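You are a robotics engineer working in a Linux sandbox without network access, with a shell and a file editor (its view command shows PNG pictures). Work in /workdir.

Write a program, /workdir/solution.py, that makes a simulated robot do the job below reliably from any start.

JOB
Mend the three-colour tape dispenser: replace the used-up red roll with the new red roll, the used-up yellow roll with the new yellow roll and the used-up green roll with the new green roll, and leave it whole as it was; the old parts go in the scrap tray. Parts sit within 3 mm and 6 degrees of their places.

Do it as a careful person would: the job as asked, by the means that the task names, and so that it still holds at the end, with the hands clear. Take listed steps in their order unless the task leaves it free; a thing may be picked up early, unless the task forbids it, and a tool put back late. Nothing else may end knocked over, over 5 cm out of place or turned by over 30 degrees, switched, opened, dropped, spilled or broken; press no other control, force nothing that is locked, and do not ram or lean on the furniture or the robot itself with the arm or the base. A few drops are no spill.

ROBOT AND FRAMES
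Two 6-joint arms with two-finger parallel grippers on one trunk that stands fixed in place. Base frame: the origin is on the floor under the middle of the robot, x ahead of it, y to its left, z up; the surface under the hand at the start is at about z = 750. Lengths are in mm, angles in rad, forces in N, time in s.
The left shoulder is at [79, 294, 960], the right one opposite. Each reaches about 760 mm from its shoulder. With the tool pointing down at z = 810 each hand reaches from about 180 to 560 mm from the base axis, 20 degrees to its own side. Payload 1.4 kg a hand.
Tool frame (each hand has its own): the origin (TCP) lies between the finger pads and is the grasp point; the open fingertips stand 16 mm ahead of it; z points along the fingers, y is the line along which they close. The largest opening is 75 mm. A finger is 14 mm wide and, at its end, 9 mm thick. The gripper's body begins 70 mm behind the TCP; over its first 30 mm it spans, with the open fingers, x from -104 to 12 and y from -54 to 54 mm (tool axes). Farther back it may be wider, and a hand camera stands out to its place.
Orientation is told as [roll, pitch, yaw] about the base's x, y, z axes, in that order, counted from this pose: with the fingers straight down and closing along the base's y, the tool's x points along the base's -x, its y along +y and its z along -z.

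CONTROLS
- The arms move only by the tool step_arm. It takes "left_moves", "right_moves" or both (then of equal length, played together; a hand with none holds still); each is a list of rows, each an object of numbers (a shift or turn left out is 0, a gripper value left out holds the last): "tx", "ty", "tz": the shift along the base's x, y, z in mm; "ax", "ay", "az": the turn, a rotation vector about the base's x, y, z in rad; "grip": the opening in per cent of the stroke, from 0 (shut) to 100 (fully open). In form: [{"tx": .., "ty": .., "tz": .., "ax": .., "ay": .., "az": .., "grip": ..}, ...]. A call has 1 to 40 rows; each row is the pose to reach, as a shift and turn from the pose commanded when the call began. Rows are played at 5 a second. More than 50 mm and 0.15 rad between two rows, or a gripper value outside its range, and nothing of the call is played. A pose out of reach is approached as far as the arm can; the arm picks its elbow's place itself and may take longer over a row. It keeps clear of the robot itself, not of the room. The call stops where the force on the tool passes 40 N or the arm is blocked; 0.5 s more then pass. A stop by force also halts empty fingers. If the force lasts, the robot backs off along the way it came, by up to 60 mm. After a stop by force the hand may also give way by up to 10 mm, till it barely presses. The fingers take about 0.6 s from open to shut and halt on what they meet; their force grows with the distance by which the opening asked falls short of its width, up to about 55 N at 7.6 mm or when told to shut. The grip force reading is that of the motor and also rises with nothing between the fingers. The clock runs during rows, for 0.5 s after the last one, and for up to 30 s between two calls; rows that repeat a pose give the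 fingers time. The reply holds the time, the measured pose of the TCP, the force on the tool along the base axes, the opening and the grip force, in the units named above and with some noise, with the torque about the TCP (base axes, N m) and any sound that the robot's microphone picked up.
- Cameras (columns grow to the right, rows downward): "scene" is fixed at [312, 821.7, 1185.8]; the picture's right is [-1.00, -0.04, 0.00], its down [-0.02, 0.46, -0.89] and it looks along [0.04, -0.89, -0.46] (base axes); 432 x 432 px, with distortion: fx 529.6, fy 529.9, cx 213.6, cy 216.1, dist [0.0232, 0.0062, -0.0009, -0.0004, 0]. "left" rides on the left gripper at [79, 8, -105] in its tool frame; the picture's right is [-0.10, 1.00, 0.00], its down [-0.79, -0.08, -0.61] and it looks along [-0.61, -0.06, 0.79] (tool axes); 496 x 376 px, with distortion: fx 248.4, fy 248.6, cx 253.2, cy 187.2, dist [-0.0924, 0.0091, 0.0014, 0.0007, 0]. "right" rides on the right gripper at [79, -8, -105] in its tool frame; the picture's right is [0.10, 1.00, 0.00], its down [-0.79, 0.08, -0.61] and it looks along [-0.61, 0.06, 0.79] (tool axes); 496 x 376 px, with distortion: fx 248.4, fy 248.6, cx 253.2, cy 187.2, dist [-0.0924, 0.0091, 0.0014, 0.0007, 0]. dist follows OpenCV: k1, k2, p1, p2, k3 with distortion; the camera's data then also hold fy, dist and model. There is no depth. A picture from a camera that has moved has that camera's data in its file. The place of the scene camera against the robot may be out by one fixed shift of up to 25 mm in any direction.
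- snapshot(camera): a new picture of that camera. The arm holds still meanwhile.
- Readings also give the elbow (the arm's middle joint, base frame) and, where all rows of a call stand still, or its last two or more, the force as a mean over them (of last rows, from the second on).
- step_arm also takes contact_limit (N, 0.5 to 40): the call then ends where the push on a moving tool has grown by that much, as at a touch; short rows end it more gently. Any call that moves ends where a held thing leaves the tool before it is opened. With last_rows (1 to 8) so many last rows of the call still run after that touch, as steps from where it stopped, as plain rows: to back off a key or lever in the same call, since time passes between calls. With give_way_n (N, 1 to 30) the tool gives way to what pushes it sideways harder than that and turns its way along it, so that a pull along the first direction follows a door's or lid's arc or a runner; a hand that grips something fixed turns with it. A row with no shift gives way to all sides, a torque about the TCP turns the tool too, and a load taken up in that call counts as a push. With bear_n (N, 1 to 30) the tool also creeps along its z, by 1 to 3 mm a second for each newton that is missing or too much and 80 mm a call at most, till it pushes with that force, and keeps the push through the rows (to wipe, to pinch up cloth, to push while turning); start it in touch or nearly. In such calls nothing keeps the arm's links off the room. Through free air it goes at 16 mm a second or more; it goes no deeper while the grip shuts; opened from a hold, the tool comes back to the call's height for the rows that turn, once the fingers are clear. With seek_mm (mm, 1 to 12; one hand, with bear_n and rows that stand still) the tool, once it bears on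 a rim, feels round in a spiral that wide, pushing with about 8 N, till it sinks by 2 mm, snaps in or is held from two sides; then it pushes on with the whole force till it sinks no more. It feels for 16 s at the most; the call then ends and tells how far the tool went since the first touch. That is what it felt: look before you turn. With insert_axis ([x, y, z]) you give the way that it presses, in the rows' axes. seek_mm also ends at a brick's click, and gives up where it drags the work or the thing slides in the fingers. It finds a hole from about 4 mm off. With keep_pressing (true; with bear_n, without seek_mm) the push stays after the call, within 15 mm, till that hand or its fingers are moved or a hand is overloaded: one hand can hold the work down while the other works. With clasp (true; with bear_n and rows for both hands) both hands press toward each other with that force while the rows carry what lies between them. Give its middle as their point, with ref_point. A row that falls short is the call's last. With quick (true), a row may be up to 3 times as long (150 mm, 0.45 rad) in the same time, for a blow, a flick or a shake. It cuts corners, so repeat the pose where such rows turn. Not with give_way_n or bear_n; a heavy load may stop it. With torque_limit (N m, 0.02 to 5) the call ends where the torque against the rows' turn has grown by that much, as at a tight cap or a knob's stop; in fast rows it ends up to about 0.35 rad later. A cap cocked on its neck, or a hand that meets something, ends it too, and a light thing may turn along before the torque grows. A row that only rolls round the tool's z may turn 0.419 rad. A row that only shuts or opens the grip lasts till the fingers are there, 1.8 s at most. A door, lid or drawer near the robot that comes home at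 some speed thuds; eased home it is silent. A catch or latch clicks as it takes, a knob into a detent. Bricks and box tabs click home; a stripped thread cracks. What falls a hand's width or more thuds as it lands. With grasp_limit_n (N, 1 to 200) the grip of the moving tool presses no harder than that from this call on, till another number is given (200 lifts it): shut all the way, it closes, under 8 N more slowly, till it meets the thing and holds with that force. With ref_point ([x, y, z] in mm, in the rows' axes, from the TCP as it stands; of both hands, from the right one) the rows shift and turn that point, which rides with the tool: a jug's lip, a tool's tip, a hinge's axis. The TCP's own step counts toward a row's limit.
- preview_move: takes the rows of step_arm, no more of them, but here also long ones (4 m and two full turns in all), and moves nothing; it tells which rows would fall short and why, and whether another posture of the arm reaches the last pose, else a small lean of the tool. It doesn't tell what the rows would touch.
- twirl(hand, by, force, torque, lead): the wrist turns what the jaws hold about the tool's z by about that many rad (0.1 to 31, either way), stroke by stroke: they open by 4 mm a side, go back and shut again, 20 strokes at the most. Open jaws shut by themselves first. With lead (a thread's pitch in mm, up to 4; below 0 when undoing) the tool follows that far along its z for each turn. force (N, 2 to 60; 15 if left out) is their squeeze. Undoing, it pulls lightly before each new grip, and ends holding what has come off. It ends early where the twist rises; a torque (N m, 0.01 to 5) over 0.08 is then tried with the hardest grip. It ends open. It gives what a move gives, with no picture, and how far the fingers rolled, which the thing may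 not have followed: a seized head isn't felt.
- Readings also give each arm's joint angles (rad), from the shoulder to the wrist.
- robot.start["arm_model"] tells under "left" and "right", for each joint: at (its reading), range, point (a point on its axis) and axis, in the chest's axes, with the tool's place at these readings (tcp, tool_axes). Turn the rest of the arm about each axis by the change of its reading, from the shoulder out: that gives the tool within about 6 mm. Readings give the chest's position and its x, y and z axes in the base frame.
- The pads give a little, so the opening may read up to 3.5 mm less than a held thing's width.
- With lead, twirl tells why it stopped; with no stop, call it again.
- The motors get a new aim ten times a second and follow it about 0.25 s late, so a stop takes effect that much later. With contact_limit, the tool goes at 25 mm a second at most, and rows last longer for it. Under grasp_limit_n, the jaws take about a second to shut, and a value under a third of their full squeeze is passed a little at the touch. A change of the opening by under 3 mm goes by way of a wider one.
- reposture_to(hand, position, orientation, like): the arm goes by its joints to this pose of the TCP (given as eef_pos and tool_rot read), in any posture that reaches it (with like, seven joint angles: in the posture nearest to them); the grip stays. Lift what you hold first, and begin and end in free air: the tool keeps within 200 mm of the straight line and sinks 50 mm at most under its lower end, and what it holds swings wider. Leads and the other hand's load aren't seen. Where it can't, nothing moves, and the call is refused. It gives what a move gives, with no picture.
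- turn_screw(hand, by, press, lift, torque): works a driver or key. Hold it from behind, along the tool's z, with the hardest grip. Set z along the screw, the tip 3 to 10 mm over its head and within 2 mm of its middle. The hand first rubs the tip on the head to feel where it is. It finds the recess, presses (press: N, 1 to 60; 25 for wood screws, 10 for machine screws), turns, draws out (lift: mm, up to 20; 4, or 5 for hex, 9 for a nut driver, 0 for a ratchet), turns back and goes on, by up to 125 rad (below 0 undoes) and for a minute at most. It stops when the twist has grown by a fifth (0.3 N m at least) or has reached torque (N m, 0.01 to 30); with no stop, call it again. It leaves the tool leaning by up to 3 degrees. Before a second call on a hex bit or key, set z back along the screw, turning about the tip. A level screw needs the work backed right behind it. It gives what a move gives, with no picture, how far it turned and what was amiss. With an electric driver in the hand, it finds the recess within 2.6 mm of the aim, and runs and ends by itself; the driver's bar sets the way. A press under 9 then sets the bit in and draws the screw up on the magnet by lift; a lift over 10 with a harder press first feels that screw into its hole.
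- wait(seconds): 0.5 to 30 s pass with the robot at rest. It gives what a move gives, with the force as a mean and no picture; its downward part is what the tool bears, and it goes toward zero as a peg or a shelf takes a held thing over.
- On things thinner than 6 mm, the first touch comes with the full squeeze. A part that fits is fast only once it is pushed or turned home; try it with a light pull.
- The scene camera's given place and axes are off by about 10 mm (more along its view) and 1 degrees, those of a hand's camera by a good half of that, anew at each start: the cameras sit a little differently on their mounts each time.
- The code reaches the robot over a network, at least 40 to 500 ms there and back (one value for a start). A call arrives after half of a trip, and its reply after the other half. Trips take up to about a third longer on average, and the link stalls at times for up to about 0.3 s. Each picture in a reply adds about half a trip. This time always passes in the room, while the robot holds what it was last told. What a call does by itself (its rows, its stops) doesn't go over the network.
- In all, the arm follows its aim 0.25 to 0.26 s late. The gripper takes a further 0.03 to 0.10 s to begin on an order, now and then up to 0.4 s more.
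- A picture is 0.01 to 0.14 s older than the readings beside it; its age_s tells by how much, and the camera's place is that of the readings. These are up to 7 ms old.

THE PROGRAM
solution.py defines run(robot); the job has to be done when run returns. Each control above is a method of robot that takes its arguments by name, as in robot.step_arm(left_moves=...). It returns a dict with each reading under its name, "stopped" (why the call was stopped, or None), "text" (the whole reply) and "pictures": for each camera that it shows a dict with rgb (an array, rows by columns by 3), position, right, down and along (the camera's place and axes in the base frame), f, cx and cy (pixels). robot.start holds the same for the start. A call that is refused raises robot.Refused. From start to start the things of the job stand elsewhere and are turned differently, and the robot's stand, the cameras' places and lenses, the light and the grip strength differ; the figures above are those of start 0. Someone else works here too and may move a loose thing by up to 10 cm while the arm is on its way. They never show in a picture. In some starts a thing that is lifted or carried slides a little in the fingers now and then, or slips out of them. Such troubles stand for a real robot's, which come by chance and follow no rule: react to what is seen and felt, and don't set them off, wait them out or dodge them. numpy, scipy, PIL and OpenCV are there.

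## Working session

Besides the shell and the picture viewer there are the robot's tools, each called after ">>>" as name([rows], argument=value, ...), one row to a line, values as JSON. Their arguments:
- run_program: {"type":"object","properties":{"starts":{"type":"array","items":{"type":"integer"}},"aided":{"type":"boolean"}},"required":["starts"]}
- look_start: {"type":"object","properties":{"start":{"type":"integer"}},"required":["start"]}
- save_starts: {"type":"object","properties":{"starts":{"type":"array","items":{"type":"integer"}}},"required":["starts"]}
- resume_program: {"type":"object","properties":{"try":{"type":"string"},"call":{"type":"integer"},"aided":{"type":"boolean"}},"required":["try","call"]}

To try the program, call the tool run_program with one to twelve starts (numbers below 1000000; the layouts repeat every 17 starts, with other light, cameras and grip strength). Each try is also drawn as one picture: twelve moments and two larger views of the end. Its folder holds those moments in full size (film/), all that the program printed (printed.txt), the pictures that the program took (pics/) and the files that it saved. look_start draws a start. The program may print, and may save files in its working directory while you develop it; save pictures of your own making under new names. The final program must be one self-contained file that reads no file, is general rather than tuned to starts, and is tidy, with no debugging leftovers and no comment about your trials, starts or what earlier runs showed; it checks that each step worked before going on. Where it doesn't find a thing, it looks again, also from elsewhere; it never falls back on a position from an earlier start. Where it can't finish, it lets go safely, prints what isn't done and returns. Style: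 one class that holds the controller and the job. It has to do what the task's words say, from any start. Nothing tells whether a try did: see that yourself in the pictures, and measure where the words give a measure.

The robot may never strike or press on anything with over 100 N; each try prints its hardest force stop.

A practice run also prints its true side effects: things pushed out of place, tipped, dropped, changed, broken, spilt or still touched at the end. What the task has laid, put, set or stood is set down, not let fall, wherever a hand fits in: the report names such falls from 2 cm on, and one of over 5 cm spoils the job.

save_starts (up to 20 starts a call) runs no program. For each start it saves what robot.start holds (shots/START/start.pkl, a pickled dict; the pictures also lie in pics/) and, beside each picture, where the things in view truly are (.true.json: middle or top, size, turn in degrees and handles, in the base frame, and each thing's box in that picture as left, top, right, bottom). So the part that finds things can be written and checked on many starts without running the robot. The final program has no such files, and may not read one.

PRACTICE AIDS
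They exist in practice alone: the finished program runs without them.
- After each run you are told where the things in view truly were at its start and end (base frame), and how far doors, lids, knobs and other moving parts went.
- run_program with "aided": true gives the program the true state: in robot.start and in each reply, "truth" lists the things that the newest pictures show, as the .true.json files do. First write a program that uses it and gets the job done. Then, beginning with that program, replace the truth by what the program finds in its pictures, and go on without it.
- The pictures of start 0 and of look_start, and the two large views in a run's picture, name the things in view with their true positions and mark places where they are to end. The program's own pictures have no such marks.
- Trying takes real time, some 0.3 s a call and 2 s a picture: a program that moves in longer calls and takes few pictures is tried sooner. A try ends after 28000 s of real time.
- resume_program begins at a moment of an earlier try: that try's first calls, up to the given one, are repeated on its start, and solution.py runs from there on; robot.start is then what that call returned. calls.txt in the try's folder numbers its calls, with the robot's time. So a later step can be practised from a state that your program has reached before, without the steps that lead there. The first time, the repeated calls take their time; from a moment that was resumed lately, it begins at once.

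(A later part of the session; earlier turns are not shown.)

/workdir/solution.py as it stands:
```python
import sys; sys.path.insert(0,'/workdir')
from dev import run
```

>>> run_program(starts=[238,240,241,244,251,252], aided=true)

```text
start 238: the program ran to its end; ended at 835 s after 379 calls; force stops 0; side effects: none; picture: runs/042_start238/film.png
truly, at the start (base frame, mm): three-colour tape dispenser middle [370.0, 90.0, 778.0], turned -143.0 degrees; ribbed spindle middle [427.0, 104.0, 795.0], turned -147.0 degrees; ribbed spindle middle [384.0, 72.0, 795.0], turned -147.0 degrees; ribbed spindle middle [341.0, 39.0, 795.0], turned -147.0 degrees; red roll middle [572.0, -43.0, 759.0], turned -55.0 degrees; yellow roll middle [265.0, -298.0, 759.0], turned 68.0 degrees; green roll middle [370.0, -93.0, 759.0], turned 177.0 degrees; used-up red roll middle [427.0, 104.0, 795.0], turned 38.0 degrees; used-up yellow roll middle [384.0, 72.0, 795.0], turned 38.0 degrees; used-up green roll middle [341.0, 39.0, 795.0], turned 38.0 degrees; scrap top [471.0, 338.0, 754.0], turned -86.0 degrees; scrap tray middle [471.0, 338.0, 762.0], turned -86.0 degrees; supply tray middle [471.0, -228.0, 756.0], turned -95.0 degrees; clear tape roll middle [601.0, -122.0, 756.0], turned -90.0 degrees; empty tape core middle [622.0, 33.0, 787.0], turned 100.0 degrees; tape spindle middle [622.0, 37.0, 787.0], turned 90.0 degrees
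truly, at the end (base frame, mm): three-colour tape dispenser middle [370.0, 90.0, 778.0], turned -143.0 degrees; ribbed spindle middle [428.0, 105.0, 795.0], turned -53.0 degrees; ribbed spindle middle [384.0, 71.0, 795.0], turned -53.0 degrees; ribbed spindle middle [342.0, 40.0, 795.0], turned 127.0 degrees; red roll middle [428.0, 105.0, 795.0], turned -53.0 degrees; yellow roll middle [384.0, 71.0, 795.0], turned 127.0 degrees; green roll middle [342.0, 40.0, 795.0], turned -53.0 degrees; used-up red roll middle [524.0, 346.0, 771.0], turned -86.0 degrees; used-up yellow roll middle [418.0, 329.0, 771.0], turned 94.0 degrees; used-up green roll middle [469.0, 342.0, 771.0], turned -86.0 degrees; scrap top [471.0, 338.0, 754.0], turned -86.0 degrees; scrap tray middle [471.0, 338.0, 762.0], turned -86.0 degrees; supply tray middle [471.0, -228.0, 756.0], turned -95.0 degrees; stapler arm middle [331.0, -701.0, 791.0], turned to -0.0 degrees (shut 0.0, open 9.0); stapler middle [330.0, -700.0, 766.0], turned -20.0 degrees; front right aerial middle [670.0, 403.0, 820.0], turned to -16.2 degrees (shut 0.0, open -75.0)
truly, parts that move: front right aerial turns from 0 (shut) to -75 (open) degrees: -16.2 at the start, -16.2 to -16.2 on the way, -16.2 at the end; stapler arm turns from 0 (shut) to 9 (open) degrees: -0 at the start, -0 to -0 on the way, -0 at the end; tape end slides from 0 (shut) to 90 (open) mm: 0 at the start, 0 to 0 on the way, 0 at the end; right aerial turns from 0 (shut) to -75 (open) degrees: -5.1 at the start, -5.1 to -5.1 on the way, -5.1 at the end
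The dispenser is mended.

start 240: the program ran to its end; ended at 749 s after 364 calls; force stops 0; side effects: none; picture: runs/042_start240/film.png
truly, at the start (base frame, mm): three-colour tape dispenser middle [349.0, 109.0, 778.0], turned -35.0 degrees; ribbed spindle middle [318.0, 159.0, 795.0], turned -40.0 degrees; ribbed spindle middle [362.0, 128.0, 795.0], turned -40.0 degrees; ribbed spindle middle [406.0, 97.0, 795.0], turned -40.0 degrees; red roll middle [395.0, -140.0, 763.0], turned -90.0 degrees; yellow roll middle [318.0, -145.0, 763.0], turned 103.0 degrees; green roll middle [354.0, -259.0, 759.0], turned 147.0 degrees; used-up red roll middle [318.0, 159.0, 795.0], turned 146.0 degrees; used-up yellow roll middle [362.0, 128.0, 795.0], turned 146.0 degrees; used-up green roll middle [406.0, 97.0, 795.0], turned 146.0 degrees; scrap top [486.0, 331.0, 754.0], turned -102.0 degrees; supply tray middle [395.0, -140.0, 756.0], turned -90.0 degrees; scrap tray middle [486.0, 331.0, 762.0], turned -102.0 degrees; clear tape roll middle [601.0, -72.0, 756.0], turned -90.0 degrees; tape spindle middle [622.0, 87.0, 787.0], turned 90.0 degrees; empty tape core middle [622.0, 84.0, 787.0], turned 100.0 degrees
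truly, at the end (base frame, mm): three-colour tape dispenser middle [349.0, 109.0, 778.0], turned -35.0 degrees; ribbed spindle middle [318.0, 160.0, 795.0], turned 55.0 degrees; ribbed spindle middle [362.0, 128.0, 795.0], turned 56.0 degrees; ribbed spindle middle [406.0, 97.0, 795.0], turned 55.0 degrees; yellow roll middle [362.0, 128.0, 795.0], turned -124.0 degrees; green roll middle [406.0, 97.0, 795.0], turned 55.0 degrees; used-up red roll middle [542.0, 326.0, 771.0], turned -102.0 degrees; used-up yellow roll middle [440.0, 347.0, 771.0], turned -102.0 degrees; used-up green roll middle [485.0, 334.0, 771.0], turned -102.0 degrees; scrap tray middle [486.0, 331.0, 762.0], turned -102.0 degrees; stapler arm middle [331.0, -650.0, 791.0], turned to -0.0 degrees (shut 0.0, open 9.0); stapler middle [330.0, -650.0, 766.0], turned -20.0 degrees; supply tray middle [394.0, -140.0, 756.0], turned -90.0 degrees; highlighter middle [490.0, -650.0, 759.0], turned -10.0 degrees; front right aerial middle [670.0, 453.0, 820.0], turned to -16.2 degrees (shut 0.0, open -75.0); pen middle [430.0, -750.0, 755.0], turned -65.0 degrees
truly, parts that move: front right aerial turns from 0 (shut) to -75 (open) degrees: -16.2 at the start, -16.2 to -16.2 on the way, -16.2 at the end; stapler arm turns from 0 (shut) to 9 (open) degrees: -0 at the start, -0 to -0 on the way, -0 at the end; tape end slides from 0 (shut) to 90 (open) mm: 0 at the start, 0 to 0 on the way, 0 at the end; right aerial turns from 0 (shut) to -75 (open) degrees: -5.1 at the start, -5.1 to -5.1 on the way, -5.1 at the end
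The dispenser is mended.

start 241: the program ran to its end; ended at 897 s after 382 calls; force stops 0; side effects: none; picture: runs/042_start241/film.png
truly, at the start (base frame, mm): three-colour tape dispenser middle [313.0, 83.0, 778.0], turned -93.0 degrees; ribbed spindle middle [339.0, 136.0, 795.0], turned -97.0 degrees; ribbed spindle middle [336.0, 82.0, 795.0], turned -97.0 degrees; ribbed spindle middle [334.0, 28.0, 795.0], turned -97.0 degrees; red roll middle [336.0, -65.0, 759.0], turned -174.0 degrees; yellow roll middle [541.0, 126.0, 759.0], turned 168.0 degrees; green roll middle [465.0, -294.0, 759.0], turned -32.0 degrees; used-up red roll middle [339.0, 136.0, 795.0], turned 88.0 degrees; used-up yellow roll middle [336.0, 82.0, 795.0], turned 88.0 degrees; used-up green roll middle [334.0, 28.0, 795.0], turned 88.0 degrees; scrap top [401.0, 344.0, 754.0], turned -95.0 degrees; supply tray middle [395.0, -190.0, 756.0], turned -90.0 degrees; scrap tray middle [401.0, 344.0, 762.0], turned -95.0 degrees; clear tape roll middle [601.0, -122.0, 756.0], turned -90.0 degrees; empty tape core middle [622.0, 33.0, 787.0], turned 100.0 degrees; tape spindle middle [622.0, 37.0, 787.0], turned 90.0 degrees
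truly, at the end (base frame, mm): three-colour tape dispenser middle [313.0, 83.0, 778.0], turned -93.0 degrees; ribbed spindle middle [339.0, 135.0, 795.0], turned -2.0 degrees; ribbed spindle middle [336.0, 82.0, 795.0], turned 178.0 degrees; ribbed spindle middle [334.0, 27.0, 795.0], turned 178.0 degrees; red roll middle [339.0, 135.0, 795.0], turned -2.0 degrees; yellow roll middle [336.0, 82.0, 795.0], turned -2.0 degrees; green roll middle [334.0, 27.0, 795.0], turned 178.0 degrees; used-up red roll middle [452.0, 345.0, 771.0], turned -95.0 degrees; used-up yellow roll middle [351.0, 346.0, 771.0], turned 85.0 degrees; used-up green roll middle [403.0, 340.0, 771.0], turned 85.0 degrees; scrap top [401.0, 344.0, 754.0], turned -95.0 degrees; scrap tray middle [401.0, 344.0, 762.0], turned -95.0 degrees; supply tray middle [395.0, -190.0, 756.0], turned -90.0 degrees; stapler arm middle [331.0, -701.0, 791.0], turned to -0.0 degrees (shut 0.0, open 9.0); stapler middle [330.0, -700.0, 766.0], turned -20.0 degrees; front right aerial middle [670.0, 403.0, 820.0], turned to -16.2 degrees (shut 0.0, open -75.0)
truly, parts that move: front right aerial turns from 0 (shut) to -75 (open) degrees: -16.2 at the start, -16.2 to -16.2 on the way, -16.2 at the end; stapler arm turns from 0 (shut) to 9 (open) degrees: -0 at the start, -0 to -0 on the way, -0 at the end; tape end slides from 0 (shut) to 90 (open) mm: 0 at the start, 0 to 0 on the way, 0 at the end; right aerial turns from 0 (shut) to -75 (open) degrees: -5.1 at the start, -5.1 to -5.1 on the way, -5.1 at the end; router power button slides from 0 (shut) to 2 (open) mm: -0 at the start, -0 to -0 on the way, -0 at the end
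The dispenser is mended.

start 244: the program ran to its end; ended at 914 s after 396 calls; force stops 0; side effects: none; picture: runs/042_start244/film.png
truly, at the start (base frame, mm): three-colour tape dispenser middle [322.0, -61.0, 778.0], turned -74.0 degrees; ribbed spindle middle [329.0, -2.0, 795.0], turned -78.0 degrees; ribbed spindle middle [344.0, -54.0, 795.0], turned -78.0 degrees; ribbed spindle middle [359.0, -106.0, 795.0], turned -78.0 degrees; red roll middle [186.0, -455.0, 759.0], turned 172.0 degrees; yellow roll middle [328.0, -231.0, 759.0], turned -40.0 degrees; green roll middle [429.0, -230.0, 759.0], turned 2.0 degrees; used-up red roll middle [329.0, -2.0, 795.0], turned 107.0 degrees; used-up yellow roll middle [344.0, -54.0, 795.0], turned 107.0 degrees; used-up green roll middle [359.0, -106.0, 795.0], turned 107.0 degrees; scrap top [355.0, 173.0, 754.0], turned -81.0 degrees; supply tray middle [295.0, -340.0, 756.0], turned -90.0 degrees; scrap tray middle [355.0, 173.0, 762.0], turned -81.0 degrees; clear tape roll middle [501.0, -272.0, 756.0], turned -90.0 degrees; tape spindle middle [522.0, -113.0, 787.0], turned 90.0 degrees; empty tape core middle [522.0, -117.0, 787.0], turned 100.0 degrees
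truly, at the end (base frame, mm): three-colour tape dispenser middle [322.0, -61.0, 778.0], turned -74.0 degrees; ribbed spindle middle [329.0, -2.0, 795.0], turned -163.0 degrees; ribbed spindle middle [345.0, -54.0, 795.0], turned 16.0 degrees; ribbed spindle middle [359.0, -105.0, 795.0], turned -164.0 degrees; red roll middle [329.0, -2.0, 795.0], turned -163.0 degrees; yellow roll middle [345.0, -54.0, 795.0], turned -164.0 degrees; green roll middle [359.0, -105.0, 795.0], turned -164.0 degrees; used-up red roll middle [406.0, 187.0, 771.0], turned -81.0 degrees; used-up yellow roll middle [340.0, 146.0, 771.0], turned -126.0 degrees; used-up green roll middle [327.0, 198.0, 771.0], turned -126.0 degrees; scrap top [355.0, 173.0, 754.0], turned -81.0 degrees; supply tray middle [295.0, -340.0, 756.0], turned -90.0 degrees; scrap tray middle [355.0, 173.0, 762.0], turned -81.0 degrees; clear tape roll middle [501.0, -272.0, 756.0], turned -90.0 degrees; front right aerial middle [570.0, 253.0, 820.0], turned to -16.2 degrees (shut 0.0, open -75.0); network plug middle [576.0, 329.0, 779.0], turned -99.0 degrees
truly, parts that move: front right aerial turns from 0 (shut) to -75 (open) degrees: -16.2 at the start, -16.2 to -16.2 on the way, -16.2 at the end; tape end slides from 0 (shut) to 90 (open) mm: 0 at the start, 0 to 0 on the way, 0 at the end; right aerial turns from 0 (shut) to -75 (open) degrees: -5.1 at the start, -5.1 to -5.1 on the way, -5.1 at the end; pairing button slides from 0 (shut) to 2 (open) mm: -0 at the start, -0 to -0 on the way, -0 at the end
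the right arm stopped: stopped in row 6 (right hand): the held thing left the tool; the commanded pose is now the measured one
The dispenser is mended.

start 251: the program ran to its end; ended at 803 s after 375 calls; force stops 0; side effects: none; picture: runs/042_start251/film.png
truly, at the start (base frame, mm): three-colour tape dispenser middle [375.0, -9.0, 778.0], turned -128.0 degrees; ribbed spindle middle [426.0, 19.0, 795.0], turned -132.0 degrees; ribbed spindle middle [393.0, -23.0, 795.0], turned -132.0 degrees; ribbed spindle middle [360.0, -66.0, 795.0], turned -132.0 degrees; red roll middle [476.0, -284.0, 763.0], turned -52.0 degrees; yellow roll middle [340.0, -404.0, 759.0], turned 141.0 degrees; green roll middle [263.0, -193.0, 759.0], turned 84.0 degrees; used-up red roll middle [426.0, 19.0, 795.0], turned 53.0 degrees; used-up yellow roll middle [393.0, -23.0, 795.0], turned 53.0 degrees; used-up green roll middle [360.0, -66.0, 795.0], turned 53.0 degrees; scrap top [388.0, 237.0, 754.0], turned -85.0 degrees; supply tray middle [395.0, -290.0, 756.0], turned -90.0 degrees; scrap tray middle [388.0, 237.0, 762.0], turned -85.0 degrees; clear tape roll middle [601.0, -222.0, 756.0], turned -90.0 degrees; empty tape core middle [622.0, -67.0, 787.0], turned 100.0 degrees; tape spindle middle [622.0, -63.0, 787.0], turned 90.0 degrees
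truly, at the end (base frame, mm): three-colour tape dispenser middle [375.0, -9.0, 778.0], turned -128.0 degrees; ribbed spindle middle [426.0, 20.0, 795.0], turned 142.0 degrees; ribbed spindle middle [393.0, -22.0, 795.0], turned -38.0 degrees; ribbed spindle middle [360.0, -66.0, 795.0], turned 143.0 degrees; red roll middle [426.0, 20.0, 795.0], turned 142.0 degrees; yellow roll middle [393.0, -22.0, 795.0], turned -38.0 degrees; green roll middle [360.0, -66.0, 795.0], turned -37.0 degrees; used-up red roll middle [440.0, 247.0, 771.0], turned -85.0 degrees; used-up yellow roll middle [377.0, 242.0, 771.0], turned -86.0 degrees; used-up green roll middle [344.0, 207.0, 771.0], turned 140.0 degrees; scrap top [388.0, 237.0, 754.0], turned -85.0 degrees; supply tray middle [395.0, -290.0, 756.0], turned -90.0 degrees; scrap tray middle [388.0, 237.0, 762.0], turned -85.0 degrees; front right aerial middle [670.0, 303.0, 820.0], turned to -16.2 degrees (shut 0.0, open -75.0); clear tape roll middle [601.0, -222.0, 756.0], turned -90.0 degrees; stapler arm middle [331.0, -801.0, 791.0], turned to -0.0 degrees (shut 0.0, open 9.0)
truly, parts that move: front right aerial turns from 0 (shut) to -75 (open) degrees: -16.2 at the start, -16.2 to -16.2 on the way, -16.2 at the end; right aerial turns from 0 (shut) to -75 (open) degrees: -5.1 at the start, -5.1 to -5.1 on the way, -5.1 at the end; tape end slides from 0 (shut) to 90 (open) mm: 0 at the start, 0 to 0 on the way, 0 at the end; stapler arm turns from 0 (shut) to 9 (open) degrees: -0 at the start, -0 to -0 on the way, -0 at the end; pairing button slides from 0 (shut) to 2 (open) mm: -0 at the start, -0 to -0 on the way, -0 at the end
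the place in the scrap tray is taken
The dispenser is mended.

start 252: the program ran to its end; ended at 807 s after 386 calls; force stops 0; side effects: none; picture: runs/042_start252/film.png
truly, at the start (base frame, mm): three-colour tape dispenser middle [462.0, -36.0, 778.0], turned -58.0 degrees; ribbed spindle middle [453.0, 22.0, 795.0], turned -62.0 degrees; ribbed spindle middle [482.0, -24.0, 795.0], turned -62.0 degrees; ribbed spindle middle [510.0, -70.0, 795.0], turned -62.0 degrees; red roll middle [418.0, -298.0, 763.0], turned -85.0 degrees; yellow roll middle [486.0, -375.0, 759.0], turned 50.0 degrees; green roll middle [505.0, -274.0, 763.0], turned 25.0 degrees; used-up red roll middle [453.0, 22.0, 795.0], turned 123.0 degrees; used-up yellow roll middle [482.0, -24.0, 795.0], turned 123.0 degrees; used-up green roll middle [510.0, -70.0, 795.0], turned 123.0 degrees; scrap top [411.0, 190.0, 754.0], turned -98.0 degrees; scrap tray middle [411.0, 190.0, 762.0], turned -98.0 degrees; supply tray middle [418.0, -297.0, 756.0], turned -85.0 degrees; clear tape roll middle [651.0, -222.0, 756.0], turned -90.0 degrees; tape spindle middle [672.0, -63.0, 787.0], turned 90.0 degrees; empty tape core middle [672.0, -67.0, 787.0], turned 100.0 degrees
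truly, at the end (base frame, mm): three-colour tape dispenser middle [462.0, -36.0, 778.0], turned -58.0 degrees; ribbed spindle middle [454.0, 21.0, 795.0], turned -148.0 degrees; ribbed spindle middle [482.0, -25.0, 795.0], turned -148.0 degrees; ribbed spindle middle [510.0, -69.0, 795.0], turned 32.0 degrees; red roll middle [454.0, 21.0, 795.0], turned -148.0 degrees; yellow roll middle [482.0, -25.0, 795.0], turned 32.0 degrees; green roll middle [510.0, -69.0, 795.0], turned -148.0 degrees; used-up red roll middle [465.0, 187.0, 771.0], turned -98.0 degrees; used-up yellow roll middle [360.0, 204.0, 771.0], turned -98.0 degrees; used-up green roll middle [402.0, 163.0, 771.0], turned -8.0 degrees; scrap top [411.0, 190.0, 754.0], turned -98.0 degrees; supply tray middle [408.0, -297.0, 756.0], turned -84.0 degrees; scrap tray middle [411.0, 190.0, 762.0], turned -98.0 degrees; clear tape roll middle [651.0, -222.0, 756.0], turned -90.0 degrees
truly, parts that move: front right aerial turns from 0 (shut) to -75 (open) degrees: -16.2 at the start, -16.2 to -16.2 on the way, -16.2 at the end; stapler arm turns from 0 (shut) to 9 (open) degrees: -0 at the start, -0 to -0 on the way, -0 at the end; tape end slides from 0 (shut) to 90 (open) mm: 0 at the start, 0 to 0 on the way, 0 at the end
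The dispenser is mended.
```

```bash
cd /workdir && ls runs/041_start252/pics/*.png | wc -l; ls runs/041_start252/pics/*.png | xargs -n1 basename | tr '\n' ' ' | sed 's/.png//g; s/_right/r/g; s/_left/l/g'; echo; cat mont.py | head -30; ./G 42:252 215 262 150
```

```text
91
000l 000r 000_scene 004r 006r 010r 014r 017r 021l 024l 026l 029l 031l 034l 042l 046l 049r 052r 071l 075l 083l 087r 090r 103r 111r 113r 116l 119l 129l 133r 136r 144l 149l 152l 166l 170r 179r 182r 192l 200l 202l 205r 208r 223l 226l 234l 237r 240r 252r 259r 262r 264l 267l 276l 279r 282r 290l 293l 297l 312l 318l 329l 331l 334l 348l 351r 353r 364r 367r 375r 386r 388r 390l 393l 403r 407r 414r 419l 422l 433l 440l 443l 445r 448r 456r 458l 461l 470r 473r 476r 489r 
import sys
from PIL import Image, ImageDraw
def mont(files,out,cols=2,scale=1.0,crop=None,labels=None):
    ims=[Image.open(f).convert('RGB') if isinstance(f,str) else Image.fromarray(f) for f in files]
    if crop: ims=[i.crop(crop) for i in ims]
    ims=[i.resize((int(i.width*scale),int(i.height*scale)),Image.BICUBIC) for i in ims]
    w=max(i.width for i in ims);h=max(i.height for i in ims)
    W=Image.new('RGB',(w*cols,h*((len(ims)+cols-1)//cols)))
    for k,i in enumerate(ims):
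        lab=labels[k] if labels else (files[k].split('/')[-1] if isinstance(files[k],str) else str(k))
        ImageDraw.Draw(i).text((3,3),lab,fill=(255,255,0))
        W.paste(i,((k%cols)*w,(k//cols)*h))
    W.save(out)
if __name__=='__main__':
    out,cols,scale=sys.argv[1],int(sys.argv[2]),float(sys.argv[3])
    fs=sys.argv[4:]; crop=None
    if ',' in fs[0]: crop=tuple(map(int,fs[0].split(','))); fs=fs[1:]
    mont(fs,out,cols,scale,crop)
[216] held new yellow roll 0.64/97 [-2.3 -0.1 10. ] ax[ 97 0 -25] was [-2.4 0. 9.7] ax[ 96 0 -27] w 53.4 sp 0
[216] == push_home new yellow roll
[216] meeting ('[326.5 -53.6 901.8] ax[-42 -29 86]', 'room 9.8 body 35.8 grip', '[ 5.4 -0. 33.7] ax[-29 0 -96]', 'q', array([0.6, 0.6, 1.8, 0.6, 0.7, 
[216] == meet left
[219] measure v219 0.91/138 [327.5 -52.8 902.6] ax[-42 -31 85] off [1. 0.9 0.8] 1.2deg
[221] approach right to 26 err [0.6 0.7 1.1] q3 2.25
[222] measure v222 0.89/134 [328.4 -53.4 902.2] ax[-41 -32 86] off [ 0.9 -0.6 -0.4] 0.8deg
[226] approach right to 0 err [-0.5 -0.2 0.8] q3 2.28
[227] !! step_arm None ['heard: snap']
[229] held new yellow roll 0.85/128 [-2.4 -0.1 10.3] ax[ 97 -1 -25] was [-2.3 -0.1 10. ] ax[ 97 0 -25] w 53.4 sp 0
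[229] == seat yellow
[234] held new yellow roll 0.83/125 [-2.6 -0. 10.5] ax[ 96 0 -27] was [-2.4 -0.1 10.3] ax[ 97 0 -25] w 53.4 sp 0
[236] approach left to 38 err [ 0.2 1.2 -1.6] q3 0.80
[237] held new yellow roll 0.80/120 [-2.5 -0. 10.3] ax[ 97 0 -26] was [-2.6 -0. 10.5] ax[ 96 0 -27] w 53.4 sp 0
[243] approach left to 14 err [-1.8 1.4 -4. ] q3 0.89
[247] approach left to 0 err [-1.3 0.8 1.1] q3 0.95
[250] == inspect new yellow roll
[250] measure v250 0.97/98 [466.5 -24.3 794.5] ax[-53 85 3] off [ 0.5 -0.5 -0.4] 1.8deg
[251] == share_work new green roll
[251] keeper right
[251] == draw_spindle green
[251] == pick right new green roll
[253] measure v253 0.83/161 [ 485.7 -274.1 759.9] ax[ 1 1 100] off [0. 8.6 1.3] 0.7deg
[255] measure v255 0.81/157 [ 486.9 -274.6 760.4] ax[ 0 1 100] off [ 1.3 -0.5 0.6] 0.5deg
[255] over right new green roll cost 187 crowd 187 walls 0 at [ 486.9 -274.6 760.4] y [ 98. -20. 0.]
[259] approach right to 0 err [ 0.6 -0.3 2.6] q3 1.53
[262] settle right 3 calls err [ 1. -0.3 1.7] 0.2deg True
```

```bash
cd /workdir && P=runs/041_start252/pics; python3 mont.py v/m.jpg 4 0.95 $P/290_left.png $P/293_left.png $P/297_left.png $P/312_left.png $P/318_left.png $P/329_left.png $P/334_left.png $P/348_left.png
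```

```text
(no output)
```

View /workdir/v/m.jpg

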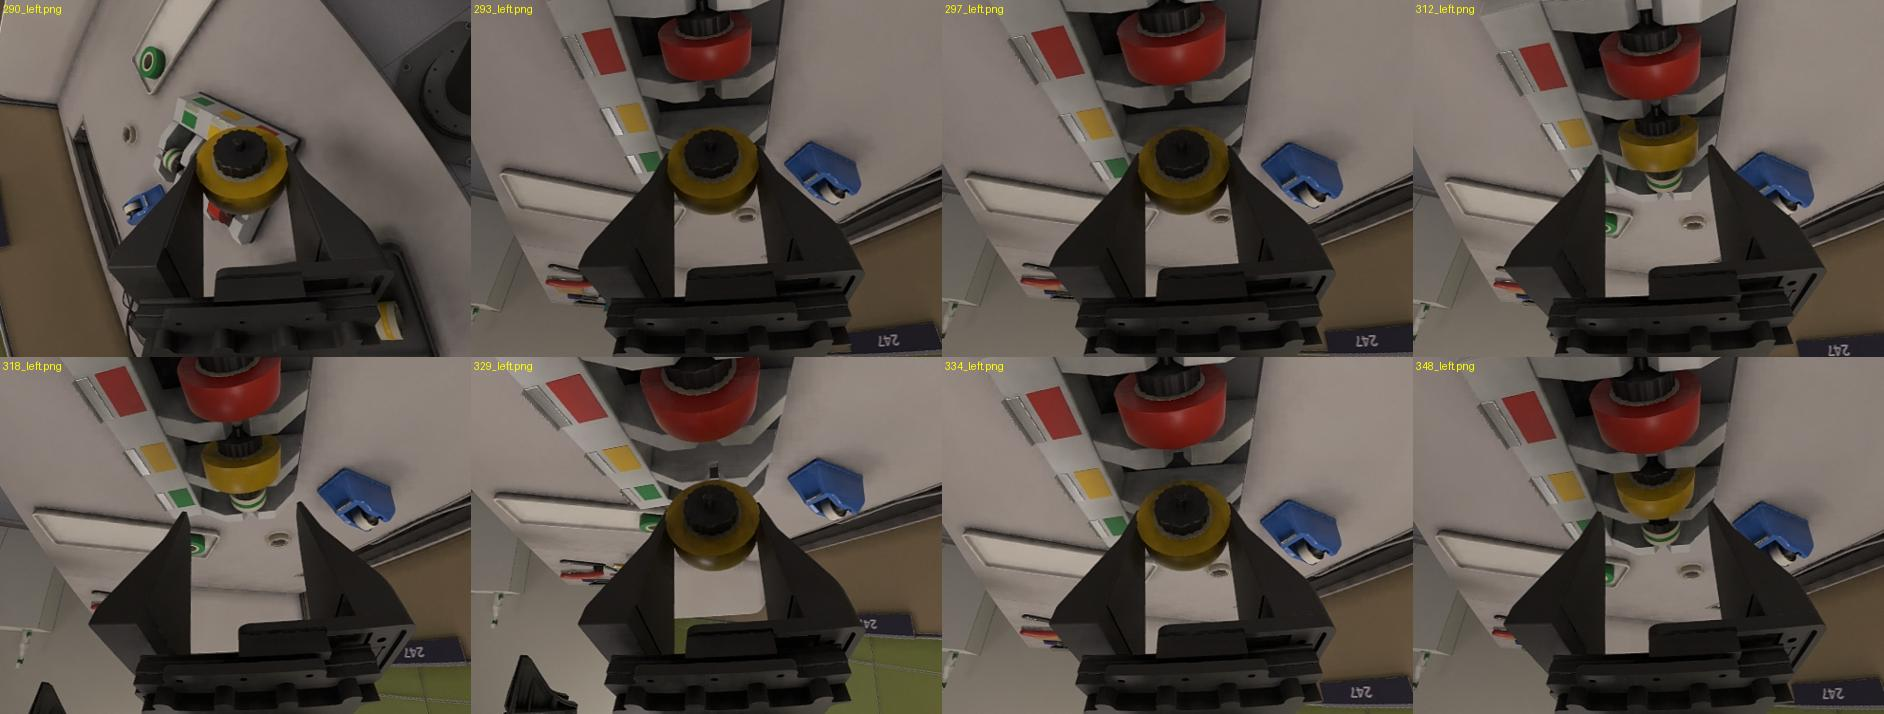

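```bash
cd /workdir && cp old/solution_041.py solution.py && cat src/[a-z]_*.py | cmp - solution.py
```

```text
(no output)
```

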